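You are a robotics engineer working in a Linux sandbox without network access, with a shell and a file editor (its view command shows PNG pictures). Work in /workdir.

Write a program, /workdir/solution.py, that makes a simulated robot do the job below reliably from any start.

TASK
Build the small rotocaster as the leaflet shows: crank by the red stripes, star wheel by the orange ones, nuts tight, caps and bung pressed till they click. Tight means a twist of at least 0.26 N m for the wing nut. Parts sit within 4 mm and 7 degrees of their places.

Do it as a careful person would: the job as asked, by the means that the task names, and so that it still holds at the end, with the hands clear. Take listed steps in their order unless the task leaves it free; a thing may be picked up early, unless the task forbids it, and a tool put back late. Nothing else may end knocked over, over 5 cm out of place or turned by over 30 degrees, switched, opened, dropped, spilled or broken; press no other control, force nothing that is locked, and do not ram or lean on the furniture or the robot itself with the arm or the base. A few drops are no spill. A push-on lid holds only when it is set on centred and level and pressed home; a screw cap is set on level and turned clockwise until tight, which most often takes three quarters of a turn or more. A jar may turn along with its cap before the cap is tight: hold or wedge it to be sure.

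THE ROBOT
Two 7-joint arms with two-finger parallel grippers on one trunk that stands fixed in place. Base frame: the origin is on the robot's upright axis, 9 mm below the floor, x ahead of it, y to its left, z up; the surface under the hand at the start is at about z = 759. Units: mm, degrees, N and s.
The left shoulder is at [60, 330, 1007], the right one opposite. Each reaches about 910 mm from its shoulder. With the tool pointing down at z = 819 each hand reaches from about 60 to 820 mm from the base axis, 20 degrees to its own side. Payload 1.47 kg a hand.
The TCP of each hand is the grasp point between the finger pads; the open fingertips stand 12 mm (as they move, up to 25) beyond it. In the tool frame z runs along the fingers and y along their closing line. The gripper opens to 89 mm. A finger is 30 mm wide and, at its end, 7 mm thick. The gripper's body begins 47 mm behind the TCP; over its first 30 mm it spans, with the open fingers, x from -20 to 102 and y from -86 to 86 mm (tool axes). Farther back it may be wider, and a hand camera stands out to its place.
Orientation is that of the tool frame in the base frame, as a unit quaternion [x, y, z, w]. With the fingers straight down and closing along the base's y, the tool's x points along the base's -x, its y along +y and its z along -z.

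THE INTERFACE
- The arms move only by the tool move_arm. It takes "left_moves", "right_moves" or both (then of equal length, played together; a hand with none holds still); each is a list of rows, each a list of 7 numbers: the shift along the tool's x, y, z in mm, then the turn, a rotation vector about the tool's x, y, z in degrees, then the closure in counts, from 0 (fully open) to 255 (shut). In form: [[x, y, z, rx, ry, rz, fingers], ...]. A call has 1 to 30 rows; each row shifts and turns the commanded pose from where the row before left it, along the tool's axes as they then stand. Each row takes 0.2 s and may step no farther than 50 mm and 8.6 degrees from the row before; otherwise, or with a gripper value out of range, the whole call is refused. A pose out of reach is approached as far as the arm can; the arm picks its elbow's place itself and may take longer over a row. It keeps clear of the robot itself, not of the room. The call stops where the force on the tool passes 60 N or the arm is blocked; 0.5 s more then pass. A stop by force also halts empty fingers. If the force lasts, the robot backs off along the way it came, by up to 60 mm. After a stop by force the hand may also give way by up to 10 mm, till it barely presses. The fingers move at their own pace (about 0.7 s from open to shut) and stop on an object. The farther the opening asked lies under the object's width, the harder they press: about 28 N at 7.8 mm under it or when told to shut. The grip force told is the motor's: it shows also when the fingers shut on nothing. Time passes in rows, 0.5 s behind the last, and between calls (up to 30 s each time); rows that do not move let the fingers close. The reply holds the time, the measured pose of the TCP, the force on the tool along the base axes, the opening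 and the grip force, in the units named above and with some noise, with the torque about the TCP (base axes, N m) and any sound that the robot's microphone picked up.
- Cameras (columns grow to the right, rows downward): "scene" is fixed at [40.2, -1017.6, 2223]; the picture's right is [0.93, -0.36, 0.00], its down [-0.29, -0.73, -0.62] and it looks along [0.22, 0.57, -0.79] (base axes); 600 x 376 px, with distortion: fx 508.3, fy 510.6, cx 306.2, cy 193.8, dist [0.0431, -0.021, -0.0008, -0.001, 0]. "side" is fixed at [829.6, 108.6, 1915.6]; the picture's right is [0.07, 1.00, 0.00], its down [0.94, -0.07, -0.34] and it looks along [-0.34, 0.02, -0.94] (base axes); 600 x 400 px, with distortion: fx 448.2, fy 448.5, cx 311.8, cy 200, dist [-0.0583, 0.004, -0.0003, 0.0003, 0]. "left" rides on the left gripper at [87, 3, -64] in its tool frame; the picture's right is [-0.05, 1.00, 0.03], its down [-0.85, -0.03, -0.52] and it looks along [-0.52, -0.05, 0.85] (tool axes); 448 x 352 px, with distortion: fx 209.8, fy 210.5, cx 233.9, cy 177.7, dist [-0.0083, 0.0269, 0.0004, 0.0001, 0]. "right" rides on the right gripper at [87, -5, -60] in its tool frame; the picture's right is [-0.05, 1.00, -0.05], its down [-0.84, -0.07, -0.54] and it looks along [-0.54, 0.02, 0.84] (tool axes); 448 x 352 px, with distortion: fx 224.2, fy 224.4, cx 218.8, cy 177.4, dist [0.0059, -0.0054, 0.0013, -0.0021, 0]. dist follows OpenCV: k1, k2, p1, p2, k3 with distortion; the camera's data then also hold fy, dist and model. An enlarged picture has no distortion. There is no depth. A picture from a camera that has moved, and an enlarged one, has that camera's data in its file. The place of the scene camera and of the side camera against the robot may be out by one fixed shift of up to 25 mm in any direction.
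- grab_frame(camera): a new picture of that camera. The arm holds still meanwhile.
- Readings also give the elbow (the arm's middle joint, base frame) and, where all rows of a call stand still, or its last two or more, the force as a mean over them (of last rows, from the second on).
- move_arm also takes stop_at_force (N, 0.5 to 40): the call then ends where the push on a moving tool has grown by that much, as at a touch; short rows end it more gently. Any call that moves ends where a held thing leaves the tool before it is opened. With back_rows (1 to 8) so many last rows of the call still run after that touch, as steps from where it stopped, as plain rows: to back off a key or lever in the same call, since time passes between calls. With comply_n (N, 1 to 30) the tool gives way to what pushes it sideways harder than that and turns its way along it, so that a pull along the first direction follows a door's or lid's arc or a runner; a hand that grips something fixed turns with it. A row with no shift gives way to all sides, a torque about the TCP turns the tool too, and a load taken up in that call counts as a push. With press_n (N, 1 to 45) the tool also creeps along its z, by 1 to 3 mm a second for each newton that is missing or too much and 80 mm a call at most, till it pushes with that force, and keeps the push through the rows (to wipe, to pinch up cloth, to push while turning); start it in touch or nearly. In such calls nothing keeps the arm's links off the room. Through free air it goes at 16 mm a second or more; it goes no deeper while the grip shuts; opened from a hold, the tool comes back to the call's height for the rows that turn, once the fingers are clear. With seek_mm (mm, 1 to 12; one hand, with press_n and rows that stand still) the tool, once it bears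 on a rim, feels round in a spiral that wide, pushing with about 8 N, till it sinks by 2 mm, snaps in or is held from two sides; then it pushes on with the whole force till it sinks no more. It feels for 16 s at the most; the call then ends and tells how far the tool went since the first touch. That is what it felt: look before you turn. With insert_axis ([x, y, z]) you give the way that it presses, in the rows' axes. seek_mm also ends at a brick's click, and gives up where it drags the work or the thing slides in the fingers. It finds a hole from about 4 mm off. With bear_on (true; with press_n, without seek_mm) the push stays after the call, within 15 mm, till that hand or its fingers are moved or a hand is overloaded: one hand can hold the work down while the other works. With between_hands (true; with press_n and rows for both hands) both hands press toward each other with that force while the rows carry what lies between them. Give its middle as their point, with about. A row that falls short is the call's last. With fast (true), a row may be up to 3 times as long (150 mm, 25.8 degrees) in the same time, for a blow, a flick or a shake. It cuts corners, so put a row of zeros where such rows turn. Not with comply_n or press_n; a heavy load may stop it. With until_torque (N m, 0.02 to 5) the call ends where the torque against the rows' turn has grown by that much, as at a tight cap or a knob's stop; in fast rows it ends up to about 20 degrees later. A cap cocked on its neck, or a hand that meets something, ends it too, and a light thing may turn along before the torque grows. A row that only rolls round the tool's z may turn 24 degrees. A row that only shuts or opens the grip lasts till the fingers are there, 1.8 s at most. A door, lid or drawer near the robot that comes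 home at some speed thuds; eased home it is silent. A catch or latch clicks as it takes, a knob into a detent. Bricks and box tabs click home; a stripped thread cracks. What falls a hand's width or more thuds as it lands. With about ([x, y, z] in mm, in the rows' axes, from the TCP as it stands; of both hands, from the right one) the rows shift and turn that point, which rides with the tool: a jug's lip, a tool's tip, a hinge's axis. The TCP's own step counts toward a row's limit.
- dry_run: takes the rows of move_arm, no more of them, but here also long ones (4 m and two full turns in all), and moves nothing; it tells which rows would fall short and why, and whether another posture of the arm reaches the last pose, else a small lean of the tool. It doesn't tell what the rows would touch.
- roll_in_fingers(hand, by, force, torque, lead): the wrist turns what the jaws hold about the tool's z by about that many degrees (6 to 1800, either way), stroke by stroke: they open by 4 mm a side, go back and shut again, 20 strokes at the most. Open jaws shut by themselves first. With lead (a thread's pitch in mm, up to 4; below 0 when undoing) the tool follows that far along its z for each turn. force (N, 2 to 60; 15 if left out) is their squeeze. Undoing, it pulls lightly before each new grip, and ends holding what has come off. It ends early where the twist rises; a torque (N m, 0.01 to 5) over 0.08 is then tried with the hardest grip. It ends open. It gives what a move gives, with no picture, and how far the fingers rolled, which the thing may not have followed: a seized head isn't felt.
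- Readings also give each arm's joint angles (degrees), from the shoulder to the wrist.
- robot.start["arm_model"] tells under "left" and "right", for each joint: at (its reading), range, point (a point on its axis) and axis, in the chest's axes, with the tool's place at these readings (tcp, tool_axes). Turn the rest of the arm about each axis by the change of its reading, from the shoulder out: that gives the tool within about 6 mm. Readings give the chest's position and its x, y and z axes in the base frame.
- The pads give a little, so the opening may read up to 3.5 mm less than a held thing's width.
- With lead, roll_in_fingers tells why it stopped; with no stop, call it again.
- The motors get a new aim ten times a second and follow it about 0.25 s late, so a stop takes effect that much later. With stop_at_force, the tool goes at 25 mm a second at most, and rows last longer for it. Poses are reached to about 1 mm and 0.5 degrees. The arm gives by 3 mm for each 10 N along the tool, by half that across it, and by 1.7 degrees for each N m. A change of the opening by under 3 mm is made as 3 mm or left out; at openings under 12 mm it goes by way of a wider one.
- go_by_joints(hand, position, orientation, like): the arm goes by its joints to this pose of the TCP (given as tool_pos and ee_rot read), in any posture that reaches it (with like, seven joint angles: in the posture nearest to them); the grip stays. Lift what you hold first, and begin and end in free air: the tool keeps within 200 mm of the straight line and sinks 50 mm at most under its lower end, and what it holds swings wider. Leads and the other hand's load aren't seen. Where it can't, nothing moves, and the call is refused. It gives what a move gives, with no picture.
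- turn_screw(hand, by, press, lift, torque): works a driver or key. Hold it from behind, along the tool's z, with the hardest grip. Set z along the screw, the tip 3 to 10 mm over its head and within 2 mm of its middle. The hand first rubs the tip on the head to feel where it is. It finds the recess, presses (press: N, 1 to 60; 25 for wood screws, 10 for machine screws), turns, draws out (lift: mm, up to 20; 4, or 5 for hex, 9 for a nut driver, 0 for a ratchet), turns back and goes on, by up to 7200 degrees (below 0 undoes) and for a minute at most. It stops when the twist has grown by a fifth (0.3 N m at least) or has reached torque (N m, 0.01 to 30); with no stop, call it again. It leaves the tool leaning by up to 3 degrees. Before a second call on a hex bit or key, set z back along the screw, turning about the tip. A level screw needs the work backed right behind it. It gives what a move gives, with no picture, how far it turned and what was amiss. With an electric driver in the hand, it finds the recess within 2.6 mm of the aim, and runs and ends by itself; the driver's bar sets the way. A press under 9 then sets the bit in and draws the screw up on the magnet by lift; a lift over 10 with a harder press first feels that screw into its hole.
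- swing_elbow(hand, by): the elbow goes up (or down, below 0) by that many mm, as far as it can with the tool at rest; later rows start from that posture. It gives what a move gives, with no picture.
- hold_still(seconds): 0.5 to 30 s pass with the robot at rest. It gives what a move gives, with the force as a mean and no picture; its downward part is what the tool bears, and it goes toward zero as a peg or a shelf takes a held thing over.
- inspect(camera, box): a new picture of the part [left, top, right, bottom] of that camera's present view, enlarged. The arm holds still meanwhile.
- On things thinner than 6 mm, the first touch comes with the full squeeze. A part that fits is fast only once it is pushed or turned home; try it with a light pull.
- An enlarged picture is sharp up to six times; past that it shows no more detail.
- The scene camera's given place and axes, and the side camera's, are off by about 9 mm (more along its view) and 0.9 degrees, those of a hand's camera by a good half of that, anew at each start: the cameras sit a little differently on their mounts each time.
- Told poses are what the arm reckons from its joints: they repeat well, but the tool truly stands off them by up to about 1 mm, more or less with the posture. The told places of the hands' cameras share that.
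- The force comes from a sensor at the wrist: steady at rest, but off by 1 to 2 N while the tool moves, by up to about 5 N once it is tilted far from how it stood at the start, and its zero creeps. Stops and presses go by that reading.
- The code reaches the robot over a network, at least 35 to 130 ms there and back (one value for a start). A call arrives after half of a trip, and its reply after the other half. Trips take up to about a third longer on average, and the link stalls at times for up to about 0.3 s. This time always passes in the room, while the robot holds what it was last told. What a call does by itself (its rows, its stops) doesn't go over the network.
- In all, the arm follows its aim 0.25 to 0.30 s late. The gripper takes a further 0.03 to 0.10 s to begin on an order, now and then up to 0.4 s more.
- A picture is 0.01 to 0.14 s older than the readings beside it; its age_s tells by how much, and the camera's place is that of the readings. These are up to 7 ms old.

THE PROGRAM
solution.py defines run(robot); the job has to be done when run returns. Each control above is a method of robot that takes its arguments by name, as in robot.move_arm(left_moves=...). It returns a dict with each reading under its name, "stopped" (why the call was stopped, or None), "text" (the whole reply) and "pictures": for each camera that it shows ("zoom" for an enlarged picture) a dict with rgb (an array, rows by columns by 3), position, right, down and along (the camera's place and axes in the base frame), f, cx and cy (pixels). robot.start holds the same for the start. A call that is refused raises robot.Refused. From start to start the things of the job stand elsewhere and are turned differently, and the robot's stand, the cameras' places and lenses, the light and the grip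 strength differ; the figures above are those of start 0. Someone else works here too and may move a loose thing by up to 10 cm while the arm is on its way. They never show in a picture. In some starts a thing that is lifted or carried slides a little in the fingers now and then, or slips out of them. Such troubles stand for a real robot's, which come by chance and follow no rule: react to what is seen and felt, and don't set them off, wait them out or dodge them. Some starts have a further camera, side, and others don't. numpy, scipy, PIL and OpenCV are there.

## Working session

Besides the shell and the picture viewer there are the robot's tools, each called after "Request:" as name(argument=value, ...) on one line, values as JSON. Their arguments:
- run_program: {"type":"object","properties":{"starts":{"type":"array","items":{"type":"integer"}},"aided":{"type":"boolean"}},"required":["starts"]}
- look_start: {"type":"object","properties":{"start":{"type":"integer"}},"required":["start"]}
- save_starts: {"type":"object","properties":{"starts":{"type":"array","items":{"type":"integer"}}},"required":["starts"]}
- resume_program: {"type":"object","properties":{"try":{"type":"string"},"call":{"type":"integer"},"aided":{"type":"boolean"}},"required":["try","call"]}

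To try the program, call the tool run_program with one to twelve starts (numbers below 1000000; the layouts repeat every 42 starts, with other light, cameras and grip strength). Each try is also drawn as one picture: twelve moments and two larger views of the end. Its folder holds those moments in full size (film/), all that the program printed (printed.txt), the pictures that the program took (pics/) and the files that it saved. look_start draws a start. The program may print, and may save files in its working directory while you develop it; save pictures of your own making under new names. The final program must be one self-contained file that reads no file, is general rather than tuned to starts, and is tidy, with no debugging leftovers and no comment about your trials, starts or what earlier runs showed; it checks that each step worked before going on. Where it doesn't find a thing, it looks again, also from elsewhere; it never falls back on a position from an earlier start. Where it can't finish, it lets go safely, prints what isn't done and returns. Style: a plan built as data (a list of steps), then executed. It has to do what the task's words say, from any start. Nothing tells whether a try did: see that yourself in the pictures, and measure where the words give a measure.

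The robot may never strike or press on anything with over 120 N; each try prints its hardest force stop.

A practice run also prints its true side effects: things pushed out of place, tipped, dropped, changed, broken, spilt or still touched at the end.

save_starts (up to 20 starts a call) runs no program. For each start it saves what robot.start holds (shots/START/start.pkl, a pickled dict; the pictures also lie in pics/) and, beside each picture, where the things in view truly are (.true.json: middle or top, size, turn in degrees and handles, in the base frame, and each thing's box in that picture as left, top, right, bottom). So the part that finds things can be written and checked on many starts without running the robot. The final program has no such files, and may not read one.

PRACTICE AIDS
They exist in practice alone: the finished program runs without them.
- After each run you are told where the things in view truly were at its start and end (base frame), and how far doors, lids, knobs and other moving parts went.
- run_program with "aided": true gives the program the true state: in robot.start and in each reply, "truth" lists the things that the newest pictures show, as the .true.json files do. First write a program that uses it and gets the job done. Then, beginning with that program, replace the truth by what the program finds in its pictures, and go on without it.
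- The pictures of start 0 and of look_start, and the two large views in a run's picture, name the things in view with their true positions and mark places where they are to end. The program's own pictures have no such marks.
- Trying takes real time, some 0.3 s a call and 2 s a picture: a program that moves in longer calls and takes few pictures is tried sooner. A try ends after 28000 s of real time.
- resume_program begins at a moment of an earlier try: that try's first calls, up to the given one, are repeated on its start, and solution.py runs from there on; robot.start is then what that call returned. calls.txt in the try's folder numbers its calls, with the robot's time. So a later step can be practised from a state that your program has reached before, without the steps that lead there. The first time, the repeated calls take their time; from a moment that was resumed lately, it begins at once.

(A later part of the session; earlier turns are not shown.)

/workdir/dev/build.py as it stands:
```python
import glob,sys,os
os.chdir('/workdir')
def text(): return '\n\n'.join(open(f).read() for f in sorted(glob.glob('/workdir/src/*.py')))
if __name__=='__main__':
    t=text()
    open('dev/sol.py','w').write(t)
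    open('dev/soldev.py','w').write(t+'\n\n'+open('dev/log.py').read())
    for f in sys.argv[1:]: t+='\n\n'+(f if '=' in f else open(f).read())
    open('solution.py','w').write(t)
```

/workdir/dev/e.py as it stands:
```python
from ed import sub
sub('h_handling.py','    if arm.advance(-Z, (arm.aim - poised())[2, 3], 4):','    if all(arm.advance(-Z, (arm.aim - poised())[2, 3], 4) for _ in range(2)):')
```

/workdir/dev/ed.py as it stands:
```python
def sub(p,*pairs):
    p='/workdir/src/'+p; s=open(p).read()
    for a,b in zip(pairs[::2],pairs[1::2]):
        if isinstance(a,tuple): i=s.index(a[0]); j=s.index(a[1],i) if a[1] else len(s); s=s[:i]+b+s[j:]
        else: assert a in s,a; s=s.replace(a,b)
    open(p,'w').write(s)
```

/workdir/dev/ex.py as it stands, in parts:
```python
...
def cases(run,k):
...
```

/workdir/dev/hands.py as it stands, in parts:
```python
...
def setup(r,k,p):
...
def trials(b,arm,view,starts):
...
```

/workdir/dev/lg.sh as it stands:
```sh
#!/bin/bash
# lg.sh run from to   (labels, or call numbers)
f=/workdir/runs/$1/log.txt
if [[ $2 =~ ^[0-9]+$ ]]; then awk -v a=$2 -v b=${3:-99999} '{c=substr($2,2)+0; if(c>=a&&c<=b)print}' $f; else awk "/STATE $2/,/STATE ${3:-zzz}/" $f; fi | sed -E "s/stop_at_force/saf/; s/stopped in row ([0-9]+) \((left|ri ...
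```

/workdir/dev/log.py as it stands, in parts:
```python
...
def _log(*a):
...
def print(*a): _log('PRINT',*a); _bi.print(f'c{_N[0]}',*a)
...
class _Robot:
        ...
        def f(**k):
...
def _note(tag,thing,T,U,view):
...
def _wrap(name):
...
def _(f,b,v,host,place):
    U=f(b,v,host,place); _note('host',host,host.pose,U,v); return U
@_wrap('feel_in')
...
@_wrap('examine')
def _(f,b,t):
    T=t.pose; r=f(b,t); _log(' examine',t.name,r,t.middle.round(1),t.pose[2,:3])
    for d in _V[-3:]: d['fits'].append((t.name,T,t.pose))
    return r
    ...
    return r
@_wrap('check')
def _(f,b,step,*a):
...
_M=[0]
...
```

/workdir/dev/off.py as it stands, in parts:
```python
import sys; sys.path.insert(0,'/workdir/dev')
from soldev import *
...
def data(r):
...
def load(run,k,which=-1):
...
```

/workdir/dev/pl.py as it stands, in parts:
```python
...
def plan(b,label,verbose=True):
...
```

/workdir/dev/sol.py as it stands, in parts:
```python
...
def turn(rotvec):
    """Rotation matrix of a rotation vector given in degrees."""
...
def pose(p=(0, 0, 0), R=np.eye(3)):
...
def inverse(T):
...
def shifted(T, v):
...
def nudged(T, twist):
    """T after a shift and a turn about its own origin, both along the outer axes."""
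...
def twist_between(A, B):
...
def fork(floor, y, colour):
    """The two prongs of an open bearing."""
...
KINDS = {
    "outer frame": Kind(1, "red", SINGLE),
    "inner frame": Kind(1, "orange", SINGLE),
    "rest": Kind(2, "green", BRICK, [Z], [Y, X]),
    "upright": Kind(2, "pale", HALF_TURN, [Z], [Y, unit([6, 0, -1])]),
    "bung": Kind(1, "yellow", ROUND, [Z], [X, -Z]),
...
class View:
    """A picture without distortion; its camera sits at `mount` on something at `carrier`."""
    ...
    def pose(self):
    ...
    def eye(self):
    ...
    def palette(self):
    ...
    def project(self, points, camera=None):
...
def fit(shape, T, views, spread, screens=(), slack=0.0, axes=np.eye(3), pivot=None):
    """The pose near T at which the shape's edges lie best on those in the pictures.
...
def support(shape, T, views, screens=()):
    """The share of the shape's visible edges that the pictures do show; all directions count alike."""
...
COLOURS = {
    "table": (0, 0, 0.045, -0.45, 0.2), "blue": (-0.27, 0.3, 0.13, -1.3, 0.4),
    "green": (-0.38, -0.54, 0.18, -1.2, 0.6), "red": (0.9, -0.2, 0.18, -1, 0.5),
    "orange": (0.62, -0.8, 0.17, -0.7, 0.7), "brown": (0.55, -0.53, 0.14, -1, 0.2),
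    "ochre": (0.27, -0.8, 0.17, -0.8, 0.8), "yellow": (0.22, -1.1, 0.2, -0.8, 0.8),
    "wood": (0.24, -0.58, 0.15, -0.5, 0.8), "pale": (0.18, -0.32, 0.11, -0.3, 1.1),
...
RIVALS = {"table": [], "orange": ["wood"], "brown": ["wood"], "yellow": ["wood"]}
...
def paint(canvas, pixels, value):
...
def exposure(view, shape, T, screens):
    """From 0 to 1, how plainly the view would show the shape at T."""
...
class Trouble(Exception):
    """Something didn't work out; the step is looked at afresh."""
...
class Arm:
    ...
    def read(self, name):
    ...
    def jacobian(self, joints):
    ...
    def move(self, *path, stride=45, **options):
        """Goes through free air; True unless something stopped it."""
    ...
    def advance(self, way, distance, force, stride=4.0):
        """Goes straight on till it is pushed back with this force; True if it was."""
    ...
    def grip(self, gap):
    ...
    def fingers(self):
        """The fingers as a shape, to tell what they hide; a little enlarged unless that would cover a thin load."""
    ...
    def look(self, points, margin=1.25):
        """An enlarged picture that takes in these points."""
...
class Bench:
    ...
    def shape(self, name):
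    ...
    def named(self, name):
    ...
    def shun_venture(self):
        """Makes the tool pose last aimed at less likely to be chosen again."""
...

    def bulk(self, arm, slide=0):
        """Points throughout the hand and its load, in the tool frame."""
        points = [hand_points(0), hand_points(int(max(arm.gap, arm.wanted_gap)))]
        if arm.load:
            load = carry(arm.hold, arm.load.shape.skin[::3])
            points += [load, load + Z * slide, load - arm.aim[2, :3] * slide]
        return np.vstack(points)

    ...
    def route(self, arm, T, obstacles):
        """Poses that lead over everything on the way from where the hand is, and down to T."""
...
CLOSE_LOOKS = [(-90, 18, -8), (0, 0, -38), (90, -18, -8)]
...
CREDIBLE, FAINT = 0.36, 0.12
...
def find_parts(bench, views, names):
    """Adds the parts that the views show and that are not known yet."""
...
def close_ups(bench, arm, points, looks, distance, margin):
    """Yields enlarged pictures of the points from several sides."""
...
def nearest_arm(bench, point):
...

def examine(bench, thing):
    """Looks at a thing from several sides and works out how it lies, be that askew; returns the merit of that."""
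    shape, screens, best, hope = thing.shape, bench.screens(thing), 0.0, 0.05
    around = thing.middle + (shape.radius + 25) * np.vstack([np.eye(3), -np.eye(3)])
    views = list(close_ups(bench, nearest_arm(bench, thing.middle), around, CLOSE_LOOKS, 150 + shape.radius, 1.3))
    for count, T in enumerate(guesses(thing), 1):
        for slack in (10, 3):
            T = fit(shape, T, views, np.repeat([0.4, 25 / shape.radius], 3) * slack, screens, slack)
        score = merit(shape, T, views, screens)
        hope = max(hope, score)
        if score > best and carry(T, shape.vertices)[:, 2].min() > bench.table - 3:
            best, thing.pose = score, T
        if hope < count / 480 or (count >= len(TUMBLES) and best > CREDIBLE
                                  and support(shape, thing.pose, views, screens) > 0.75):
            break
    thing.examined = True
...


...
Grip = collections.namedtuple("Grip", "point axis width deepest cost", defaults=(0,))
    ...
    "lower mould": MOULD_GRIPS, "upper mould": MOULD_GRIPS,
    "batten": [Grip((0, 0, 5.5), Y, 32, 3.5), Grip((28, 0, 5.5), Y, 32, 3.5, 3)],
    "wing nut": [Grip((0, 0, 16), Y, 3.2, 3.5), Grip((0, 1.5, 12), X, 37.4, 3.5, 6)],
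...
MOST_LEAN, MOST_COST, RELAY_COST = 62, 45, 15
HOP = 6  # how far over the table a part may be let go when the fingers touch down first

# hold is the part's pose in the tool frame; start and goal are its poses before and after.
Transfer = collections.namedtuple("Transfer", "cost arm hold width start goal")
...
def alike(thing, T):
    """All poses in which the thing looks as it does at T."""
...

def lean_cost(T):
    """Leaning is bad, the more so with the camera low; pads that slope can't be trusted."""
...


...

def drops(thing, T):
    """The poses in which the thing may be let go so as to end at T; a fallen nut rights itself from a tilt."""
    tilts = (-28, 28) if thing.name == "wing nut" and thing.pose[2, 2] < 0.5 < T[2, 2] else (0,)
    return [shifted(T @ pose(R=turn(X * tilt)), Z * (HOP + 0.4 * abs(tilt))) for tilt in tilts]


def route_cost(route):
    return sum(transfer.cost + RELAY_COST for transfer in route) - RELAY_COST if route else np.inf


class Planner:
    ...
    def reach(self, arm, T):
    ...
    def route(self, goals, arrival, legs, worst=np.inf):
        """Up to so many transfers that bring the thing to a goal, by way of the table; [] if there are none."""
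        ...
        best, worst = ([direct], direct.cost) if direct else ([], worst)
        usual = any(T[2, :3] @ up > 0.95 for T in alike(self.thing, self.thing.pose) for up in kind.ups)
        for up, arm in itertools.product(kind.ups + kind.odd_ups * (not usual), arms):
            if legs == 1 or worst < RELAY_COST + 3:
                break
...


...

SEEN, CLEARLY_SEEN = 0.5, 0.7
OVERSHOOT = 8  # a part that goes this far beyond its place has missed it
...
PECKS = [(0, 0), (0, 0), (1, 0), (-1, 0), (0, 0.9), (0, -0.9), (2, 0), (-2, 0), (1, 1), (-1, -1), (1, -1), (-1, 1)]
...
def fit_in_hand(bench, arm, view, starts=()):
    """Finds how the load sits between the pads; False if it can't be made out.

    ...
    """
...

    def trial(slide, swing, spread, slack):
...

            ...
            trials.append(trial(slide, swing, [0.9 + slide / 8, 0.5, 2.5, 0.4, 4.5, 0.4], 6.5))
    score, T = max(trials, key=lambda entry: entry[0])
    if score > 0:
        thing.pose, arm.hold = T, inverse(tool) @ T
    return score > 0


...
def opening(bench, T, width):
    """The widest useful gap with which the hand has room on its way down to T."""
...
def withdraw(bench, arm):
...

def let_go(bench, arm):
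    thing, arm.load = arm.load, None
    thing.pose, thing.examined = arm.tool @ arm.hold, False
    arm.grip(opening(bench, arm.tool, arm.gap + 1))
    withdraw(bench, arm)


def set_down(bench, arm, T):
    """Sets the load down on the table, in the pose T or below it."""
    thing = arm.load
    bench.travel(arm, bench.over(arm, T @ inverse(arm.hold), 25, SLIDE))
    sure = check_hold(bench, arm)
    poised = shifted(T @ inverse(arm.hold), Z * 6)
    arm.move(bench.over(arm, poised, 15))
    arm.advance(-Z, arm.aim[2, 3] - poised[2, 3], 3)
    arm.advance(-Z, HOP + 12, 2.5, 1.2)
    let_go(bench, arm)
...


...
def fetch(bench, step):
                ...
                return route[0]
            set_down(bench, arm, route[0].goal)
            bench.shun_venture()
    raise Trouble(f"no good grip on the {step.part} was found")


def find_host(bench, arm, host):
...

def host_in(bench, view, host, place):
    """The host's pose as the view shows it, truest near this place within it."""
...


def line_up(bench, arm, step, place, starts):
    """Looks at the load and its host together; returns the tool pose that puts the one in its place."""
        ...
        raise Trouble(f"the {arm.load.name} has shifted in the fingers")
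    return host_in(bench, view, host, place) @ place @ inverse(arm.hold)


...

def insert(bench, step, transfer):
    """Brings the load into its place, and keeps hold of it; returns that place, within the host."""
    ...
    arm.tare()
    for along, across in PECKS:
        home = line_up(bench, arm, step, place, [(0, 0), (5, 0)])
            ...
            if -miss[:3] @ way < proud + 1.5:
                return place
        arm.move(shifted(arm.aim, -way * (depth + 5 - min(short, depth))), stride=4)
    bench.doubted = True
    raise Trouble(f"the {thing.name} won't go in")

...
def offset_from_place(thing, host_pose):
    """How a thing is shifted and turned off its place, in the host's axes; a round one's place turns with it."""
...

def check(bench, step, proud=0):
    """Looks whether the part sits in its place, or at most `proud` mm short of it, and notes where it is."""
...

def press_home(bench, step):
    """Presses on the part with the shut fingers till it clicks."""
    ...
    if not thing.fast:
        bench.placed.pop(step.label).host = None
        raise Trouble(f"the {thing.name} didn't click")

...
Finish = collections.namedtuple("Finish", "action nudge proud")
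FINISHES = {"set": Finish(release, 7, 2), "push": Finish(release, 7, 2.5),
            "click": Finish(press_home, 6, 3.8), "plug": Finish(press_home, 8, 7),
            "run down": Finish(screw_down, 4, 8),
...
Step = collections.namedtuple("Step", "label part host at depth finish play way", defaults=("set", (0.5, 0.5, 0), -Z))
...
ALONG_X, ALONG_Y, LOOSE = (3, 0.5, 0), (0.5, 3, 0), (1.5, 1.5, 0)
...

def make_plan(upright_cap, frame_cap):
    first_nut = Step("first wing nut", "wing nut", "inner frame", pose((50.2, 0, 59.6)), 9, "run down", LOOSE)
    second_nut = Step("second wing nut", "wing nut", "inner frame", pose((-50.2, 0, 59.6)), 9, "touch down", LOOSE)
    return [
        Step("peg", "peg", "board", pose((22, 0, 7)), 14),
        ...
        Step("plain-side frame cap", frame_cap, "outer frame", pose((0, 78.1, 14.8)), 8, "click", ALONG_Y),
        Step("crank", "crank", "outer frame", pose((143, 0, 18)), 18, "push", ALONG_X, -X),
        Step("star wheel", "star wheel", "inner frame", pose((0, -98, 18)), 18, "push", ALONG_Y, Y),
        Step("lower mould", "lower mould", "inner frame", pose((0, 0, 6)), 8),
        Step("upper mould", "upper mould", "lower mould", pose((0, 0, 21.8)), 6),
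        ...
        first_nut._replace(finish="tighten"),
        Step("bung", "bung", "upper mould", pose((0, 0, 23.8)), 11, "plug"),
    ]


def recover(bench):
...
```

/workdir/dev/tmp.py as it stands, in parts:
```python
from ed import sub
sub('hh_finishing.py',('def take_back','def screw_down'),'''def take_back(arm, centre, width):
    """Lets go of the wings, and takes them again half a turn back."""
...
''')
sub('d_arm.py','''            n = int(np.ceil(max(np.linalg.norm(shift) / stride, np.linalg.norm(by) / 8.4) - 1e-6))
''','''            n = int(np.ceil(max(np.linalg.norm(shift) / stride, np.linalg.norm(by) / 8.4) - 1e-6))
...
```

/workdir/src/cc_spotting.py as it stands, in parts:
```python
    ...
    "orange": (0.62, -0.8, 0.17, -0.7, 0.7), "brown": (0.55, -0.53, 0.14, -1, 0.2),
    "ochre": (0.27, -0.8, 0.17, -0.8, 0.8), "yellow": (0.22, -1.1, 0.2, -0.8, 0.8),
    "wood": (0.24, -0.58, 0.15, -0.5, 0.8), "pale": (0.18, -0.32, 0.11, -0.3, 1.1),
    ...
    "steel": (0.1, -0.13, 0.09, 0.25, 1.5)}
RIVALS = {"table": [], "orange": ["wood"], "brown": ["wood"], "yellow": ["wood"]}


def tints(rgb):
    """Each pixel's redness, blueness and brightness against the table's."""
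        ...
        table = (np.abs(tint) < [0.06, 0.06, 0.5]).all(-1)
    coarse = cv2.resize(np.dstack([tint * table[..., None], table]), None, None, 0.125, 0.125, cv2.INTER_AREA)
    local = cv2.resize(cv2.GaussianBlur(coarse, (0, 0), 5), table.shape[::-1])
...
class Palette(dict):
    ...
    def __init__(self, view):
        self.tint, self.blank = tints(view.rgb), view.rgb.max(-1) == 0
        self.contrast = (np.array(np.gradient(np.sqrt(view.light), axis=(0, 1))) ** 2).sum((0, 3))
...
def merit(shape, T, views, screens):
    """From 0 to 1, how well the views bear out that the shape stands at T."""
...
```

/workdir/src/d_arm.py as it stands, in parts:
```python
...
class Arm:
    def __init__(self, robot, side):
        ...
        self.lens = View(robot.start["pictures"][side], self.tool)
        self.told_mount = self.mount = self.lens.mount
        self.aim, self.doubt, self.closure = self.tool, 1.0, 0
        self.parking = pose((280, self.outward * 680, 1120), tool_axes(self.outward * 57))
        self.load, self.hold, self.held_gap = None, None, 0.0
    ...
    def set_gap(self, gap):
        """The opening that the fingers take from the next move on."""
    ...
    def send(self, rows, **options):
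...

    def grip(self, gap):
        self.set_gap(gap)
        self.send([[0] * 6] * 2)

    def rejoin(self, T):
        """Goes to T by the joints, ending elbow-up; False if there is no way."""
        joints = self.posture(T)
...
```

```bash
cd /workdir/dev && cat > mer.py <<'E'
from off import *
import re
from ex import cases
out={}
for run,ks in((34,(87,99,100,85,89,95,103)),(33,(56,59)),(31,(46,49,50))):
  for k in ks:
    b,V=load(run,k); D,S=data(f'/workdir/runs/{run:03d}_start{k}')
    for v in V[:10]: v.palette
    for c,p,name,old in list(cases(run,k))[:5]:
        _,T0,T=[f for f in D[p-1]['fits'] if f[0]==name][0]
        if (run,k,c)==(34,87,97): T=load(34,87,86)[0].placed['peg'].pose
        vs=[V[i] for i in range(p-3,p) if D[i]['gap']<1 and any(n==name and np.allclose(U,T0) for n,U in D[i]['things'])]
        scr=[(b.shape(n),U) for n,U in D[p-1]['things'] if not(n==name and np.allclose(U,T0))]
        sh=b.shape(name); T=fit(sh,T,vs,[1,1,1,2,2,2],scr,3)
        out[f'{run}:{k}:{c} {name}']=(round(merit(sh,T,vs,scr),2),round(support(sh,T,vs,scr),2))
pickle.dump(out,open(sys.argv[1],'wb'))
E
python3 mer.py /tmp/m0.pkl; cat > /tmp/e2.py <<'E'
import sys; sys.path.insert(0,'/workdir/dev')
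from ed import sub
sub('cc_spotting.py',
('def tints(rgb):','    coarse = cv2.resize('),
'''def tints(rgb, table_tints):
    """Each pixel's redness, blueness and brightness against the table's, here or else in earlier pictures."""
    logs = np.log(cv2.GaussianBlur(rgb, (0, 0), 0.7) + 8)
    tint = np.dstack([logs[..., 0] - logs[..., 1], logs[..., 2] - logs[..., 1], logs.mean(-1)])
    blueness = tint[..., 1] - tint[..., 0]
    table = (blueness > 0.1) & (blueness < 0.55) & (tint[..., 2] > 3.9)
    for _ in range(2):
        if table.mean() < 0.1:
            return tint - np.median(table_tints, axis=0)
        table_tint = np.median(tint[table], axis=0)
        table = (np.abs(tint - table_tint) < [0.06, 0.06, 0.5]).all(-1)
    table_tints.append(table_tint)
    tint -= table_tint
''',
'tints(view.rgb), view','tints(view.rgb, view.arm.table_tints), view',
'"yellow": ["wood"]}','"yellow": ["wood"], "ochre": ["wood"]}')
sub('d_arm.py','''        self.told_mount = self.mount = self.lens.mount
''','''        self.told_mount = self.mount = self.lens.mount
        self.table_tints = [(-0.12, 0.15, 4.5)]
''')
E
python3 /tmp/e2.py && cd .. && python3 dev/build.py dev/log.py "_LIMIT=12000" && cd dev && python3 mer.py /tmp/m1.pkl && python3 -c "
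import pickle
a,b=[pickle.load(open(f'/tmp/m{i}.pkl','rb')) for i in (0,1)]
print(' | '.join(f'{k} {a[k][0]}>{b[k][0]} s{b[k][1]}' for k in a))"
```

```text
34:87:97 peg 0.11>0.44 s0.88 | 34:87:121 peg 0.33>0.23 s0.48 | 34:87:131 peg 0.34>0.21 s0.59 | 34:87:160 peg 0.34>0.21 s0.47 | 34:87:167 peg 0.35>0.42 s0.6 | 34:99:251 outer frame 0.72>0.72 s0.79 | 34:99:620 blue cap 0.66>0.64 s0.84 | 34:99:684 crank 0.59>0.59 s0.67 | 34:99:783 lower mould 0.0>0.0 s0.0 | 34:99:812 lower mould 0.0>0.0 s0.0 | 34:100:118 rest 0.76>0.76 s0.79 | 34:100:600 crank 0.7>0.7 s0.79 | 34:100:715 batten 0.81>0.81 s0.93 | 34:100:727 batten 0.8>0.8 s0.91 | 34:100:739 batten 0.79>0.79 s0.87 | 34:85:399 outer frame 0.67>0.67 s0.79 | 34:85:795 star wheel 0.36>0.36 s0.82 | 34:89:310 blue cap 0.74>0.74 s0.89 | 34:95:660 batten 0.73>0.73 s0.86 | 33:56:279 inner frame 0.65>0.65 s0.74 | 33:56:613 crank 0.69>0.69 s0.78 | 33:56:652 crank 0.13>0.13 s0.31 | 33:56:658 crank 0.68>0.68 s0.8 | 33:56:852 wing nut 0.71>0.71 s0.83 | 33:59:583 crank 0.65>0.65 s0.81 | 33:59:617 crank 0.28>0.28 s0.43 | 33:59:621 crank 0.19>0.19 s0.37 | 33:59:648 crank 0.58>0.58 s0.82 | 33:59:724 star wheel 0.22>0.22 s0.44 | 31:46:451 black cap 0.5>0.66 s0.84 | 31:50:440 black cap 0.44>0.44 s0.63 | 31:50:452 black cap 0.74>0.74 s0.87 | 31:50:543 black cap 0.4>0.4 s0.4 | 31:50:551 black cap 0.35>0.35 s0.51 | 31:50:579 black cap 0.49>0.49 s0.55
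```

```bash
cd /workdir/dev && grep -h "'heard'" ../runs/02[6-9]*/log.txt ../runs/03[014]*/log.txt | grep -o "'heard': '[^']*'" | sort | uniq -c; grep -c "'heard': 'thud'" ../runs/02[6-9]*/log.txt ../runs/03[014]*/log.txt | grep -v ":0" | tr '\n' ' '; cat > /tmp/e3.py <<'E'
import sys; sys.path.insert(0,'/workdir/dev')
from ed import sub
sub('e_bench.py','''    def bulk(self, arm, slide=0):''','''    def unbuild(self, thing):
        """Notes that a thing is no part of the build."""
        thing.host, self.placed = None, {label: part for label, part in self.placed.items() if part is not thing}

    def bulk(self, arm, slide=0):''')
sub('f_survey.py',
('def examine(bench, thing):','    for count, T in enumerate(guesses'),
'''def look_round(bench, thing):
    """Close views of a thing from several sides."""
    around = thing.middle + (thing.shape.radius + 25) * np.vstack([np.eye(3), -np.eye(3)])
    return list(close_ups(bench, nearest_arm(bench, thing.middle), around, CLOSE_LOOKS, 150 + thing.shape.radius, 1.3))


def examine(bench, thing, views=None):
    """Works out from several sides how a thing lies, be that askew; returns the merit of that."""
    shape, screens, best, hope = thing.shape, bench.screens(thing), 0.0, 0.05
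    views = views or look_round(bench, thing)
''')
sub('g_planning.py',
'Grip((28, 0, 5.5), Y, 32, 3.5, 3)],','Grip((28, 0, 5.5), Y, 32, 3.5, 3), Grip((24, 12, 5), Z, 10, 5.5, 4)],',
'HOP = 6  # how far over the table a part may be let go when the fingers touch down first\n',
'HOP = 6  # how far over the table a part may be let go when the fingers touch down first\nRIGHTING = {"wing nut": 28, "batten": 55}  # tilts from which these parts drop into their usual attitude\n',
'''def lean_cost(T):''','''def lies_as_usual(thing):
    return any(T[2, :3] @ up > 0.95 for T in alike(thing, thing.pose) for up in KINDS[thing.name].ups)


def lean_cost(T):''',
('def drops(thing, T):','def route_cost'),
'''def drops(thing, T):
    """The poses in which the thing may be let go so as to end at T."""
    tilt = RIGHTING.get(thing.name, 0) * (T[2, 2] > 0.5 and not lies_as_usual(thing))
    return [shifted(T @ pose(R=turn(X * by)), Z * (HOP + 0.4 * tilt)) for by in sorted({tilt, -tilt})]


''',
'''        usual = any(T[2, :3] @ up > 0.95 for T in alike(self.thing, self.thing.pose) for up in kind.ups)
        for up, arm in itertools.product(kind.ups + kind.odd_ups * (not usual), arms):''',
'''        for up, arm in itertools.product(kind.ups + kind.odd_ups * (not lies_as_usual(self.thing)), arms):''')
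sub('h_handling.py',
'''    score, T = max(trials, key=lambda entry: entry[0])
    if score > 0:
        thing.pose, arm.hold = T, inverse(tool) @ T
    return score > 0
''','''        if max(score for score, _ in trials) < 0.6 and slide < 10:
            trials.append(trial(slide, swing, [1.5, 1, 2.5, 3, 4.5, 2], 8))
    score, T = max(trials, key=lambda entry: entry[0])
    if score > PLAUSIBLE:
        thing.pose, arm.hold = T, inverse(tool) @ T
    return score > PLAUSIBLE
''',
'SEEN, CLEARLY_SEEN = 0.5, 0.7','PLAUSIBLE, SEEN, CLEARLY_SEEN = 0.25, 0.5, 0.7',
('def let_go(bench, arm):','def set_down'),
'''def let_go(bench, arm):
    """Opens and withdraws the hand, and makes sure that its load has neither come along nor fallen."""
    thing, arm.load, arm.heard = arm.load, None, ""
    thing.pose, thing.examined = arm.tool @ arm.hold, False
    arm.grip(opening(bench, arm.tool, arm.gap + 1))
    withdraw(bench, arm)
    arm.grip(0)
    if arm.gap > 1.5:
        arm.load, arm.held_gap = thing, arm.gap
    thing.astray = not arm.load and "thud" in arm.heard
    if arm.load or thing.astray:
        bench.unbuild(thing)
        raise Trouble(f"the {thing.name} didn't stay where it was let go")


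''',
'''            set_down(bench, arm, route[0].goal)
            bench.shun_venture()
''','''            set_down(bench, arm, route[0].goal)
            bench.shun_venture()
            if not lies_as_usual(thing):
                examine(bench, thing)
''',
('def host_in(bench, view, host, place):','def line_up'),
'''def host_in(bench, views, host, place):
    """The host's pose as the views show it, truest near this place within it."""
    tilt = np.clip(12 / host.shape.radius, 0.05, 0.3)
    return fit(host.shape, host.pose, views, [1, 1, 0.5, tilt, tilt, 0.3], bench.screens(host), 3,
               pivot=(host.pose @ place)[:3, 3])


''',
'return host_in(bench, view, host, place) @','return host_in(bench, [view], host, place) @',
'''def insert(bench, step, transfer):''','''def sweep(arm):
    """Moves a cap to and fro, so that its legs push an axle that lies on a prong back into the fork."""
    start = shifted(arm.aim, Z * 1.5)
    arm.move(start, stride=2)
    for side in (1, -1):
        arm.advance(side * arm.load.pose[:3, 0], 10, 4, 1.5)
        arm.move(start, stride=2)


def insert(bench, step, transfer):''',
'    for along, across in PECKS:','    for count, (along, across) in enumerate(PECKS):',
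'''                return place
        arm.move(''','''                return place
        if step.finish == "click" and short > depth - 1.5 and count % 4 == 2:
            sweep(arm)
        arm.move(''')
sub('hh_finishing.py',
('def check(bench, step, proud=0):','def press_home'),
'''def seen_in_place(bench, step, views, proud):
    """Whether the views show the part in its place, or at most `proud` mm short of it; notes where it is if so."""
    thing, host = bench.placed[step.label], bench.placed[step.host]
    screens, spread = bench.screens(thing), np.repeat([1.5, min(80 / thing.shape.radius, 2)], 3)

    def measure(host_pose):
        shift, tilt = offset_from_place(thing, host_pose).reshape(2, 3)
        excused = step.way * np.clip(shift @ step.way, -proud, 0)
        return excused, shift - excused, np.linalg.norm(tilt)

    starts = host.pose @ shifted(thing.place, measure(host.pose)[0]), thing.pose
    fits = [fit(thing.shape, T, views, spread, screens, 5) for T in starts]
    borne = [support(thing.shape, T, views, screens) for T in fits]
    thing.pose = fits[int(borne[1] > borne[0] + 0.15)]
    excused, shift, tilt = measure(host_in(bench, views, host, thing.place))
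    leeway, play = 1.25 if len(views) > 1 else 1, np.array(step.play)
    seen = max(borne) > SEEN and np.linalg.norm(shift) < 4 * leeway and tilt < 5.2 * leeway
    thing.pose = host.pose @ shifted(thing.place, excused + np.clip(shift, -play, play)) if seen else starts[0]
    return seen


def check_closely(bench, step, proud=0):
    """Looks from several sides whether the part sits in its place, and if not, how it lies."""
    thing = bench.placed[step.label]
    views = look_round(bench, thing)
    if not seen_in_place(bench, step, views, proud):
        found = examine(bench, thing, views) > CREDIBLE
        lies = thing.pose
        if not (found and seen_in_place(bench, step, views, proud)):
            thing.pose, thing.astray, bench.doubted = lies, not found, True
            bench.unbuild(thing)
            raise Trouble(f"the {thing.name} doesn't sit in its place")


def check(bench, step, proud=0):
    thing = bench.placed[step.label]
    if not seen_in_place(bench, step, [bench.active.look(thing.corners, 1.8)], proud) and not thing.fast:
        check_closely(bench, step, proud)


def release(bench, step, proud=0):
    if bench.active.load:
        let_go(bench, bench.active)
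        bench.active.grip(60)
        check(bench, step, proud)


def confirm(bench, step):
    release(bench, step)
    check_closely(bench, step)


''',
'''        bench.placed.pop(step.label).host = None
''','''        bench.unbuild(thing)
''',
'''"push": Finish(release, 7, 2.5),
''','''"push": Finish(release, 7, 2.5), "confirm": Finish(confirm, 7, 2.5),
''')
sub('i_plan.py',
'''def make_plan(upright_cap, frame_cap):
''','''def make_plan(upright_cap, frame_cap):
    crank = Step("crank", "crank", "outer frame", pose((143, 0, 18)), 18, "push", ALONG_X, -X)
    star_wheel = Step("star wheel", "star wheel", "inner frame", pose((0, -98, 18)), 18, "push", ALONG_Y, Y)
''',
('''        Step("crank", "crank"''','''        Step("lower mould"'''),'''        crank,
        star_wheel,
''',
'''11, "plug"),
''','''11, "plug"),
        crank._replace(finish="confirm"),
        star_wheel._replace(finish="confirm"),
''')
s=open('/workdir/dev/log.py').read()
s=s.replace("U=f(b,v,host,place); _note('host',host,host.pose,U,v); return U","U=f(b,v,host,place); v and _note('host',host,host.pose,U,v[0]); return U")
s=s.replace("def _(f,b,t):\n    T=t.pose; r=f(b,t);","def _(f,b,t,*a):\n    T=t.pose; r=f(b,t,*a);")
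i=s.index("@_wrap('check')"); j=s.index("_M=[0]")
s=s[:i]+'''@_wrap('seen_in_place')
def _(f,b,step,views,proud):
    t=b.placed[step.label]; T=t.pose
    r=f(b,step,views,proud)
    for v in views: _V[v.number]['fits'].append((t.name,T,t.pose))
    _log('  CHECK',len(views),bool(r),_M[0].round(1)); return r
@_wrap('sweep')
def _(f,arm): _log('  SWEEP'); f(arm)
'''+s[j:]
open('/workdir/dev/log.py','w').write(s)
E
python3 /tmp/e3.py && cd .. && python3 dev/build.py dev/log.py "_LIMIT=12000" && cd dev && cat plan_odd.py && cat > t1.py <<'E'
from hands import *
import sol
b,a,v,th=setup(34,102,116); T=v.carrier@a.hold
print(sol.fit_in_hand(b,a,v,itertools.product(range(0,45,5),(0,-12,12,-25,25))), twist_between(T,th.pose), support(th.shape,th.pose,[v],b.screens(th)))
from pl import plan
b,V=load(34,100,717); t=[t for t in b.things if t.name=='batten'][0]; t.astray=False; plan(b,'batten')
b,V=load(34,87,86); vs=V[32:35]; print(sol.seen_in_place(b,make_plan(*b.caps)[0],vs,0))
E
python3 t1.py
```

```text
      2 'heard': 'pop'
      1 'heard': 'pop, thud, thud'
    186 'heard': 'snap'
      3 'heard': 'thud'
      1 'heard': 'thud, thud'
../runs/026_start3/log.txt:1 ../runs/031_start50/log.txt:1 ../runs/034_start102/log.txt:1 from pl import *
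def d(p): return f"{p.arm.side[0]}{p.cost:.0f}({','.join(str(int(round(angle((T@inverse(p.hold))[:3,2],-Z)))) for T in(p.start,p.goal))})"
LAB=['peg','orange-side rest','plain-side upright',"red-side upright's cap",'plain-side frame cap','crank','star wheel','lower mould','upper mould','batten','second wing nut','bung']
if __name__=='__main__':
  only=[a for a in sys.argv[1:] if not a.isdigit()]
  for k in [int(a) for a in sys.argv[1:] if a.isdigit()]:
    for l in LAB:
        if only and not any(o in l for o in only): continue
        rnd=np.random.default_rng(k+len(l))
        b,V=load(31,k,l); step=[s for s in make_plan(*b.caps) if s.label==l][0]
        parts=[p for p in b.named(step.part) if not p.host]; th=parts[0]
        for p in parts[1:]: b.things.remove(p)
        start=th.middle; goal=goal_of(b,step)[:3,3]; o=[]
        for up in KINDS[th.name].ups[1:]+KINDS[th.name].odd_ups:
            for _ in range(300):
                p=start+(goal-start)*rnd.uniform(0,.8)+rnd.normal(0,35,3); p[2]=b.table
                T=lying(th,[p],up)[0]; T=pose(p,turn(Z*rnd.uniform(0,360)))@shifted(T,-p); th.pose=T
                pts=carry(T,th.shape.skin)
                if all(x.shape.outside(carry(inverse(x.pose),pts))>3 for x in b.present(th)) and not on_board(b,p): break
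            t=time.time(); r,_=plan(b,l,False)
            o.append(f"{'XYZ'[np.abs(up).argmax()]}{'-'*int(up.sum()<0)}:"+('>'.join(map(d,r)) or f'NONE{p[:2].round()}')+f'[{time.time()-t:.0f}s]')
        print(k,th.name,*o,flush=True)
True [-0.62 -1.7   2.64 -4.12  0.81 -0.25] 0.7703907271630285
batten goal [494. 110. 933.] [array([ 412., -316.])] 1.4 r21[0, 35][349. -94.] r2[0, 0][494. 110.]
True
```

```bash
cd /workdir/dev && cat > /tmp/e4.py <<'E'
import sys; sys.path.insert(0,'/workdir/dev')
from ed import sub
sub('h_handling.py',
('    arm.grip(opening(bench, arm.tool, arm.gap + 1))\n    withdraw','def set_down'),
'''    gap = opening(bench, arm.tool, arm.gap + 1)
    arm.grip(gap)
    withdraw(bench, arm)
    if all(arm.grip(0) > 1.5 for _ in range(2)):
        arm.load, arm.held_gap = thing, arm.gap
    thing.astray = not arm.load and "thud" in arm.heard
    if arm.load or thing.astray:
        bench.unbuild(thing)
        raise Trouble(f"the {thing.name} didn't stay where it was let go")
    arm.grip(gap)


''')
sub('d_arm.py','''    def grip(self, gap):
        self.set_gap(gap)
        self.send([[0] * 6] * 2)
''','''    def grip(self, gap):
        """Opens or shuts the fingers; returns the opening that they reach."""
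        self.set_gap(gap)
        self.send([[0] * 6] * 2)
        return self.gap
''')
sub('hh_finishing.py','        bench.active.grip(60)\n','','    if not seen_in_place(bench, step, views, proud):\n        found','    if views and not seen_in_place(bench, step, views, proud):\n        found',
'''    arm.grip(0)
    if not 1.5 < arm.gap < 5.5:''','''    if not 1.5 < arm.grip(0) < 5.5:''')
E
python3 /tmp/e4.py && cd .. && python3 dev/build.py dev/log.py "_LIMIT=12000"; dev/lg.sh 034_start89 288 311 | grep -v "go_b .$" | cut -c1-150; dev/lg.sh 034_start95 640 661 | grep -v "go_b .$" | cut -c1-150;  dev/lg.sh 034_start99 1040 1120 | grep -v "go_b .$" | cut -c1-170 | tail -14; grep -h "surveyed" runs/034*/log.txt | cut -c1-100
```

```text
[c290 p69] sight blue cap [.7 -.7 -.4] [.9 -. 1.5] sup .95
[c297 p69] PRINT red-side uprights cap: the fingers missed the blue cap
[c299 p69] (state)
[c306 p72] cand blue cap True (0.66, [358, -205, 760]) (0.43, [370, -203, 753]) (0.4, [375, -199, 760]) (0.39, [370, -203, 772])
[c310 p74] examine blue cap .74 [367. -202.4 759.4] [-.01 -1. -.02]
[c310 p74] take blue cap right 20.68 [30, 60] w 37.3 [340. -120. 760.]
[c642 p127] sight batten [.4 -.4 -.] [-. -. -.1] sup .94
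[c649 p127] PRINT batten: the fingers missed the batten
[c651 p127] (state)
[c656 p129] cand batten True (0.71, [393, -206, 753]) (0.36, [380, -200, 770])
[c660 p131] examine batten .73 [393.1 -206.4 758.3] [. -. -1.]
[c660 p131] take batten right 1.61 [0, 0] w 33.62 [393. -206. 758.]
[c1074 p201] host inner frame [.6 -1.8 .4] [-. .1 .2] sup .88
[c1074 p201] CHECK [. .3 .6 -.5 .1 -.]
[c1074 p201] == STATE second wing nut
[c1074 p201] PRINT second wing nut: no wing nut lies so that it can be taken
[c1076 p201] (state)
[c1083 p204] cand wing nut True (0.3, [354, -135, 755]) (0.3, [353, -135, 755]) (0.29, [354, -135, 755]) (0.29, [237, 134, 755])
[c1089 p206] examine wing nut .6 [353.5 -134.8 766.1] [. -. 1.]
[c1089 p206] take wing nut left 2.89 [0, 0] w 3.38 [353. -135. 766.]
[c1095 p207] sight wing nut [-.2 -.5 .] [-. -. -.2] sup .91
[c1102 p207] set_down [350. 140. 761.]
[c1108 p208] hand wing nut [1.4 -1.8 .1] [.1 4.6 .1] sup .63
[c1111 p208] l {saf: 2.5} TOUCH [340.7 132.3 792.] F [.6 .3 -.6] M [-.03 .08 -.01] g 3.5
[c1114 p208] take wing nut right 3.2 [0, 0] w 3.38 [350. 139. 767.]
[c1120 p209] sight wing nut [2.4 -2.1 -.] [-. . -.1] sup .94
[204s c58 p24] surveyed 1.04 749.2 []
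[203s c58 p24] surveyed 1.08 750.03 []
[206s c59 p24] surveyed 1.01 746.16 []
[185s c59 p24] surveyed 1.07 757.37 []
[188s c58 p24] surveyed 0.93 743.53 []
[180s c58 p24] surveyed 0.97 753.14 []
[182s c58 p24] surveyed 1.05 752.98 []
[204s c58 p24] surveyed 1.01 740.94 []
[206s c59 p24] surveyed 1.03 746.91 []
[208s c59 p24] surveyed 1.06 755.42 []
```

```bash
cd /workdir/dev && cat > surv.py <<'E'
from off import *
import multiprocessing as mp, sol
def one(r):
    run,k=int(r.split('/')[-1][:3]),int(r.split('start')[1])
    b,V=load(run,k,'peg'); old=list(b.things); vs=V[:10]
    for v in vs: v.carrier=nudged(v.told,v.jacobian@v.arm.joint_errors)
    b.things=[t for t in old if t.name in('board','leaflet')]
    sc={}; f=sol.candidates
    def g(b,n,v,th=False):
        r=f(b,n,v,th); sc[n]=r; return r
    sol.candidates=g; sol.find_parts(b,vs,KINDS); sol.candidates=f
    bad=[t.name for t in old if not any(u.name==t.name and np.linalg.norm(u.middle-t.middle)<4 for u in b.things)]
    e,_=load(run,k); looks=[]
    for n in('crank','star wheel'):
        if n in e.placed:
            t=e.placed[n]; ex=[]
            def travel(arm,T): arm.T=T
            e.travel=travel
            for a in e.arms:
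                def look(points,margin,a=a):
                    v=View(dict(f=215,cx=224,cy=176,rgb=np.ones((352,448,3))),a.T,a.mount); v.fingers=Arm.fingers(NS(gap=0)); return v
                a.look=look
            looks.append([round(float(exposure(v,t.shape,t.pose,e.screens(t))),1) for v in sol.look_round(e,t)])
    print(run,k,'peg %.2f bung %.2f'%(sc['peg'][0][0],sc['bung'][0][0]),bad,looks,flush=True)
if __name__=='__main__':
    mp.Pool(2).map(one,sorted(sum([glob.glob('/workdir/runs/'+a) for a in sys.argv[1:]],[])),1)
E
OMP_NUM_THREADS=1 timeout 570 python3 surv.py '034*' '031*'
```

```text
31 17 peg 0.43 bung 0.76 [] [[0.9, 1.0, 0.7], [0.8, 0.7, 0.3]]
31 14 peg 0.54 bung 0.81 [] [[1.0, 0.9, 0.6], [0.5, 0.7, 0.7]]
31 42 peg 0.56 bung 0.72 [] [[1.0, 0.0, 0.9], [0.4, 0.8, 0.8]]
31 44 peg 0.44 bung 0.74 [] [[0.8, 0.9, 1.0], [0.3, 0.6, 0.5]]
31 48 peg 0.51 bung 0.73 [] [[0.8, 0.0, 0.9], [0.2, 0.8, 0.8]]
31 46 peg 0.52 bung 0.75 [] [[0.8, 0.0, 0.9], [0.3, 0.7, 0.8]]
31 49 peg 0.41 bung 0.71 [] [[0.9, 1.0, 0.8], [0.6, 0.7, 0.3]]
31 50 peg 0.48 bung 0.71 [] []
31 51 peg 0.38 bung 0.79 [] [[1.0, 0.9], [0.3, 0.0, 0.8]]
31 52 peg 0.46 bung 0.85 [] [[0.8, 1.0, 0.8], [0.8, 0.7, 0.2]]
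34 100 peg 0.58 bung 0.73 [] [[0.9, 0.9, 0.8], [0.6, 0.6, 0.2]]
34 102 peg 0.57 bung 0.51 [] [[1.0, 0.9, 0.8], [0.3, 0.6, 0.6]]
34 103 peg 0.43 bung 0.86 [] [[1.0, 0.9, 0.8], [0.8, 0.8, 0.4]]
34 85 peg 0.61 bung 0.78 [] [[1.0, 0.1, 0.9], [0.3, 0.7, 0.7]]
34 87 peg 0.54 bung 0.73 [] []
34 89 peg 0.49 bung 0.82 [] [[0.9, 1.0, 0.9], [0.6, 0.8, 0.5]]
34 95 peg 0.49 bung 0.74 [] [[0.9, 0.0, 0.9], [0.3, 0.6, 0.7]]
34 96 peg 0.50 bung 0.73 [] [[0.8, 0.9, 1.0], [0.6, 0.7, 0.4]]
34 97 peg 0.44 bung 0.64 [] [[0.8, 0.9, 1.0], [0.4, 0.7, 0.5]]
34 99 peg 0.50 bung 0.74 [] [[0.8, 1.0, 1.0], [0.3, 0.7, 0.8]]
```

```bash
cd /workdir/dev && cat > t1.py <<'E'
from off import *
import sol
R=[];W=[];cs=[]
for run,k in[(31,51),(31,49),(31,17),(34,103),(34,85),(34,97),(34,87),(34,102)]:
    b,V=load(run,k,'peg'); vs=V[:10]; t=b.named('peg')[0]; o=[];w=[]
    for v in vs:
        v.carrier=nudged(v.told,v.jacobian@v.arm.joint_errors)
        if exposure(v,t.shape,t.pose,b.screens(t))>.8:
            m=np.zeros(v.size[::-1],np.uint8); paint(m,v.project(t.corners),1); m=cv2.erode(m,np.ones((3,3)))>0; o.append(v.palette.tint[m])
    o=np.vstack(o); print(k,np.percentile(o,[20,50,80],axis=0).T.ravel()); cs.append((b,vs,t))
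b,V=load(34,87,86); [v.palette for v in V[:10]]; t=b.placed['peg']; vs=V[32:35]; t.pose=fit(t.shape,t.pose,vs,[1,1,1,2,2,2],b.screens(t),3); cs.append((b,vs,t))
for col,riv in[((0.27,-0.8,0.17,-.8,.8),['table']),((0.27,-0.8,0.17,-.8,.8),['wood']),((0.33,-0.92,0.2,-.8,.8),['table']),((0.35,-1.0,0.22,-.8,.8),['table']),((0.33,-0.92,0.22,-.8,.8),['wood'])]:
    sd.COLOURS['ochre']=col; sd.RIVALS['ochre']=riv
    for b,vs,t in cs:
        for v in vs: v.palette.pop('ochre',None)
    print(col,riv,[round(float(merit(t.shape,t.pose,vs,b.screens(t))),2) for b,vs,t in cs])
E
python3 t1.py
```

```text
51 [ 0.22  0.26  0.3  -0.66 -0.58 -0.45 -0.37 -0.26  0.33]
49 [ 0.22  0.25  0.28 -0.69 -0.59 -0.42 -0.62 -0.21  0.37]
17 [ 0.23  0.27  0.29 -0.72 -0.6  -0.43 -0.51 -0.27  0.35]
103 [ 0.11  0.18  0.26 -0.71 -0.61 -0.48 -0.57 -0.04  0.27]
85 [ 0.16  0.18  0.2  -0.93 -0.81 -0.6  -0.72 -0.61 -0.09]
97 [ 0.22  0.24  0.3  -0.76 -0.64 -0.5  -0.49 -0.08  0.33]
87 [ 0.23  0.27  0.3  -0.9  -0.76 -0.58 -0.59 -0.41  0.32]
102 [ 0.27  0.3   0.34 -1.05 -0.94 -0.73 -0.45 -0.36  0.17]
(0.27, -0.8, 0.17, -0.8, 0.8) ['table'] [0.6, 0.6, 0.62, 0.6, 0.7, 0.63, 0.66, 0.65, 0.25]
(0.27, -0.8, 0.17, -0.8, 0.8) ['wood'] [0.38, 0.41, 0.43, 0.43, 0.62, 0.45, 0.54, 0.57, 0.44]
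(0.33, -0.92, 0.2, -0.8, 0.8) ['table'] [0.54, 0.54, 0.57, 0.55, 0.67, 0.58, 0.64, 0.67, 0.48]
(0.35, -1.0, 0.22, -0.8, 0.8) ['table'] [0.5, 0.51, 0.54, 0.51, 0.65, 0.55, 0.62, 0.66, 0.57]
(0.33, -0.92, 0.22, -0.8, 0.8) ['wood'] [0.35, 0.36, 0.39, 0.4, 0.61, 0.41, 0.53, 0.59, 0.57]
```

```bash
cd /workdir/dev && python3 - <<'E'
from ed import sub
sub('cc_spotting.py',', "ochre": ["wood"]}','}','"ochre": (0.27, -0.8, 0.17,','"ochre": (0.33, -0.92, 0.2,')
E
cd .. && python3 dev/build.py dev/log.py "_LIMIT=12000" "RESUME=('034_start100',705)"
```

```text
(no output)
```

Request:
resume_program(try="034_start100", call=705)

```text
start 100: the program ran to its end; ended at 1821 s after 468 calls; force stops 1, the hardest at 60 N; side effects: none; picture: runs/035_start100/film.png
truly, at the start (base frame, mm): caster base board middle [494.0, 109.0, 772.0], turned -2.0 degrees; upright middle [698.0, -180.0, 831.0], turned -169.0 degrees; frame rest middle [277.0, 487.0, 811.0], turned 45.0 degrees; upright middle [710.0, -241.0, 831.0], turned -169.0 degrees; frame rest middle [353.0, 622.0, 811.0], turned -88.0 degrees; striker peg middle [713.0, -436.0, 774.0], turned -109.0 degrees; outer frame middle [635.0, 527.0, 764.0], turned -96.0 degrees; inner frame middle [391.0, 361.0, 785.0], turned -85.0 degrees; star wheel middle [629.0, -412.0, 772.0], turned -118.0 degrees; crank middle [444.0, -233.0, 759.0], turned 163.0 degrees; lower mould half middle [501.0, -455.0, 763.0], turned -145.0 degrees; upper mould half middle [563.0, -131.0, 761.0], turned -132.0 degrees; clamp batten middle [412.0, -319.0, 754.0], turned 172.0 degrees; black bearing cap middle [601.0, -388.0, 760.0], turned 100.0 degrees; black bearing cap middle [530.0, -278.0, 760.0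], turned -120.0 degrees; blue bearing cap middle [380.0, -257.0, 756.0], turned 152.0 degrees
truly, at the end (base frame, mm): caster base board middle [495.0, 109.0, 772.0], turned -2.0 degrees; upright middle [630.0, 104.0, 832.0], turned -92.0 degrees; frame rest middle [492.0, 38.0, 820.0], turned 178.0 degrees; upright middle [360.0, 114.0, 832.0], turned -92.0 degrees; frame rest middle [498.0, 180.0, 820.0], turned -2.0 degrees; striker peg middle [517.0, 108.0, 781.0], turned -136.0 degrees; outer frame middle [506.0, 109.0, 896.0], turned -2.0 degrees; inner frame middle [495.0, 99.0, 918.0], turned -2.0 degrees; star wheel middle [491.0, 7.0, 900.0], turned -2.0 degrees; crank middle [670.0, 75.0, 898.0], turned -2.0 degrees; lower mould half middle [495.0, 110.0, 902.0], turned 178.0 degrees; upper mould half middle [496.0, 110.0, 922.0], turned -3.0 degrees; clamp batten middle [496.0, 110.0, 939.0], turned 177.0 degrees; black bearing cap middle [360.0, 114.0, 908.0], turned 88.0 degrees; black bearing cap middle [630.0, 104.0, 908.0], turned -92.0 degrees; blue bearing cap middle [492.0, 28.0, 908.0], turned 178.0 degrees
c751 batten: the fingers missed the batten
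c1173 The rotocaster is built.
c1173 real 2511 cpu 40 pics 57
```

```bash
cd /workdir; dev/lg.sh 035_start100 705 800 | grep -v "go_b .$" | cut -c1-150 | head -30; grep "CHECK\|STATE" runs/035_start100/log.txt | tail -8 | cut -c1-120
```

```text
[c705 p0] == STATE batten
[c711 p3] cand batten True (0.65, [411, -321, 766]) (0.32, [411, -320, 749])
[c715 p5] examine batten .81 [411.8 -316.2 766.] [-. -1. .]
[c715 p5] take batten right 21.02 [0, 35] w 10.37 [412. -316. 766.]
[c718 p6] sight batten [. -.7 -.] [-. -. .3] sup .84
[c725 p6] set_down [355. -92. 783.]
[c729 p7] hand batten [.1 .2 -.6] [-.3 -.3 .1] sup .93
[c742 p9] examine batten .29 [354.3 -102.2 761.9] [. .4 .91]
[c742 p9] take batten right 12.46 [24, 0] w 33.18 [354. -102. 762.]
[c745 p10] sight batten [2.4 -. .] [. -. -.] sup .46
[c751 p10] PRINT batten: the fingers missed the batten
[c753 p10] (state)
[c760 p13] cand batten True (0.43, [354, -88, 749]) (0.19, [354, -92, 766]) (0.15, [482, 12, 771]) (0.13, [495, 9, 788])
[c766 p16] examine batten .77 [354.3 -87.5 754.3] [. . -1.]
[c766 p16] take batten right 1.62 [0, 0] w 33.18 [354. -87. 754.]
[c770 p17] sight batten [. -.5 -.] [. -. .] sup .94
[c782 p18] hand batten [-.3 .1 -.2] [-. -.2 .1] sup .9
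[c783 p19] sight inner frame [-2. -.4 .] [. . .2] sup .81
[c787 p20] hand batten [.1 .1 -.1] [. .1 .1] sup .9
[c787 p20] host inner frame [-.2 -.1 -.6] [-. -. -.] sup .8
[c792 p20] r {saf: 3} TOUCH [493.7 109.6 962.8] F [-.1 .1 -1.5] M [. -.03 .01] g 33.3
[c793 p20] r {p5} [494. 109.9 962.7] F [-.2 .4 5.6] M [-.11 .09 .02] g 33.3
[c793 p20] SHORT -.05
[c794 p20] r {p1} [493.8 109.6 962.7] F [.3 .7 1.] M [.01 .02 .01] g 33.3
[c796 p21] hand batten [. -. -.] [. -. -.] sup .87
[c796 p21] host inner frame [. . -.4] [-. -. -.] sup .73
[c796 p21] (state)
[2345s c1096 p43] == STATE bung
[2451s c1139 p50]   CHECK 1 True [ 0.8  0.7  4.7  0.1  0.7 -0. ]
[2493s c1157 p51]   CHECK 1 True [-0.2  0.  -0.4 -0.   1.7  0. ]
[2493s c1157 p51] == STATE crank
[2499s c1164 p54]   CHECK 3 True [ 1.1  0.1 -1.   3.7  0.5 -0.3]
[2499s c1164 p54] == STATE star wheel
[2507s c1170 p57]   CHECK 3 True [ 0.3 -1.7 -0.6  0.3  0.  -0.3]
[2511s c1173 p57] == STATE end
```

```bash
cd /workdir/dev && python3 - <<'E'
from ed import sub
sub('h_handling.py','''            if not lies_as_usual(thing):
                examine(bench, thing)
''','''            if not lies_as_usual(thing):
                thing.astray = examine(bench, thing) < CREDIBLE
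''')
E
cd .. && python3 dev/build.py dev/log.py "_LIMIT=12000" "RESUME=('034_start103',482)" "UNTIL='crank'"
```

```text
(no output)
```

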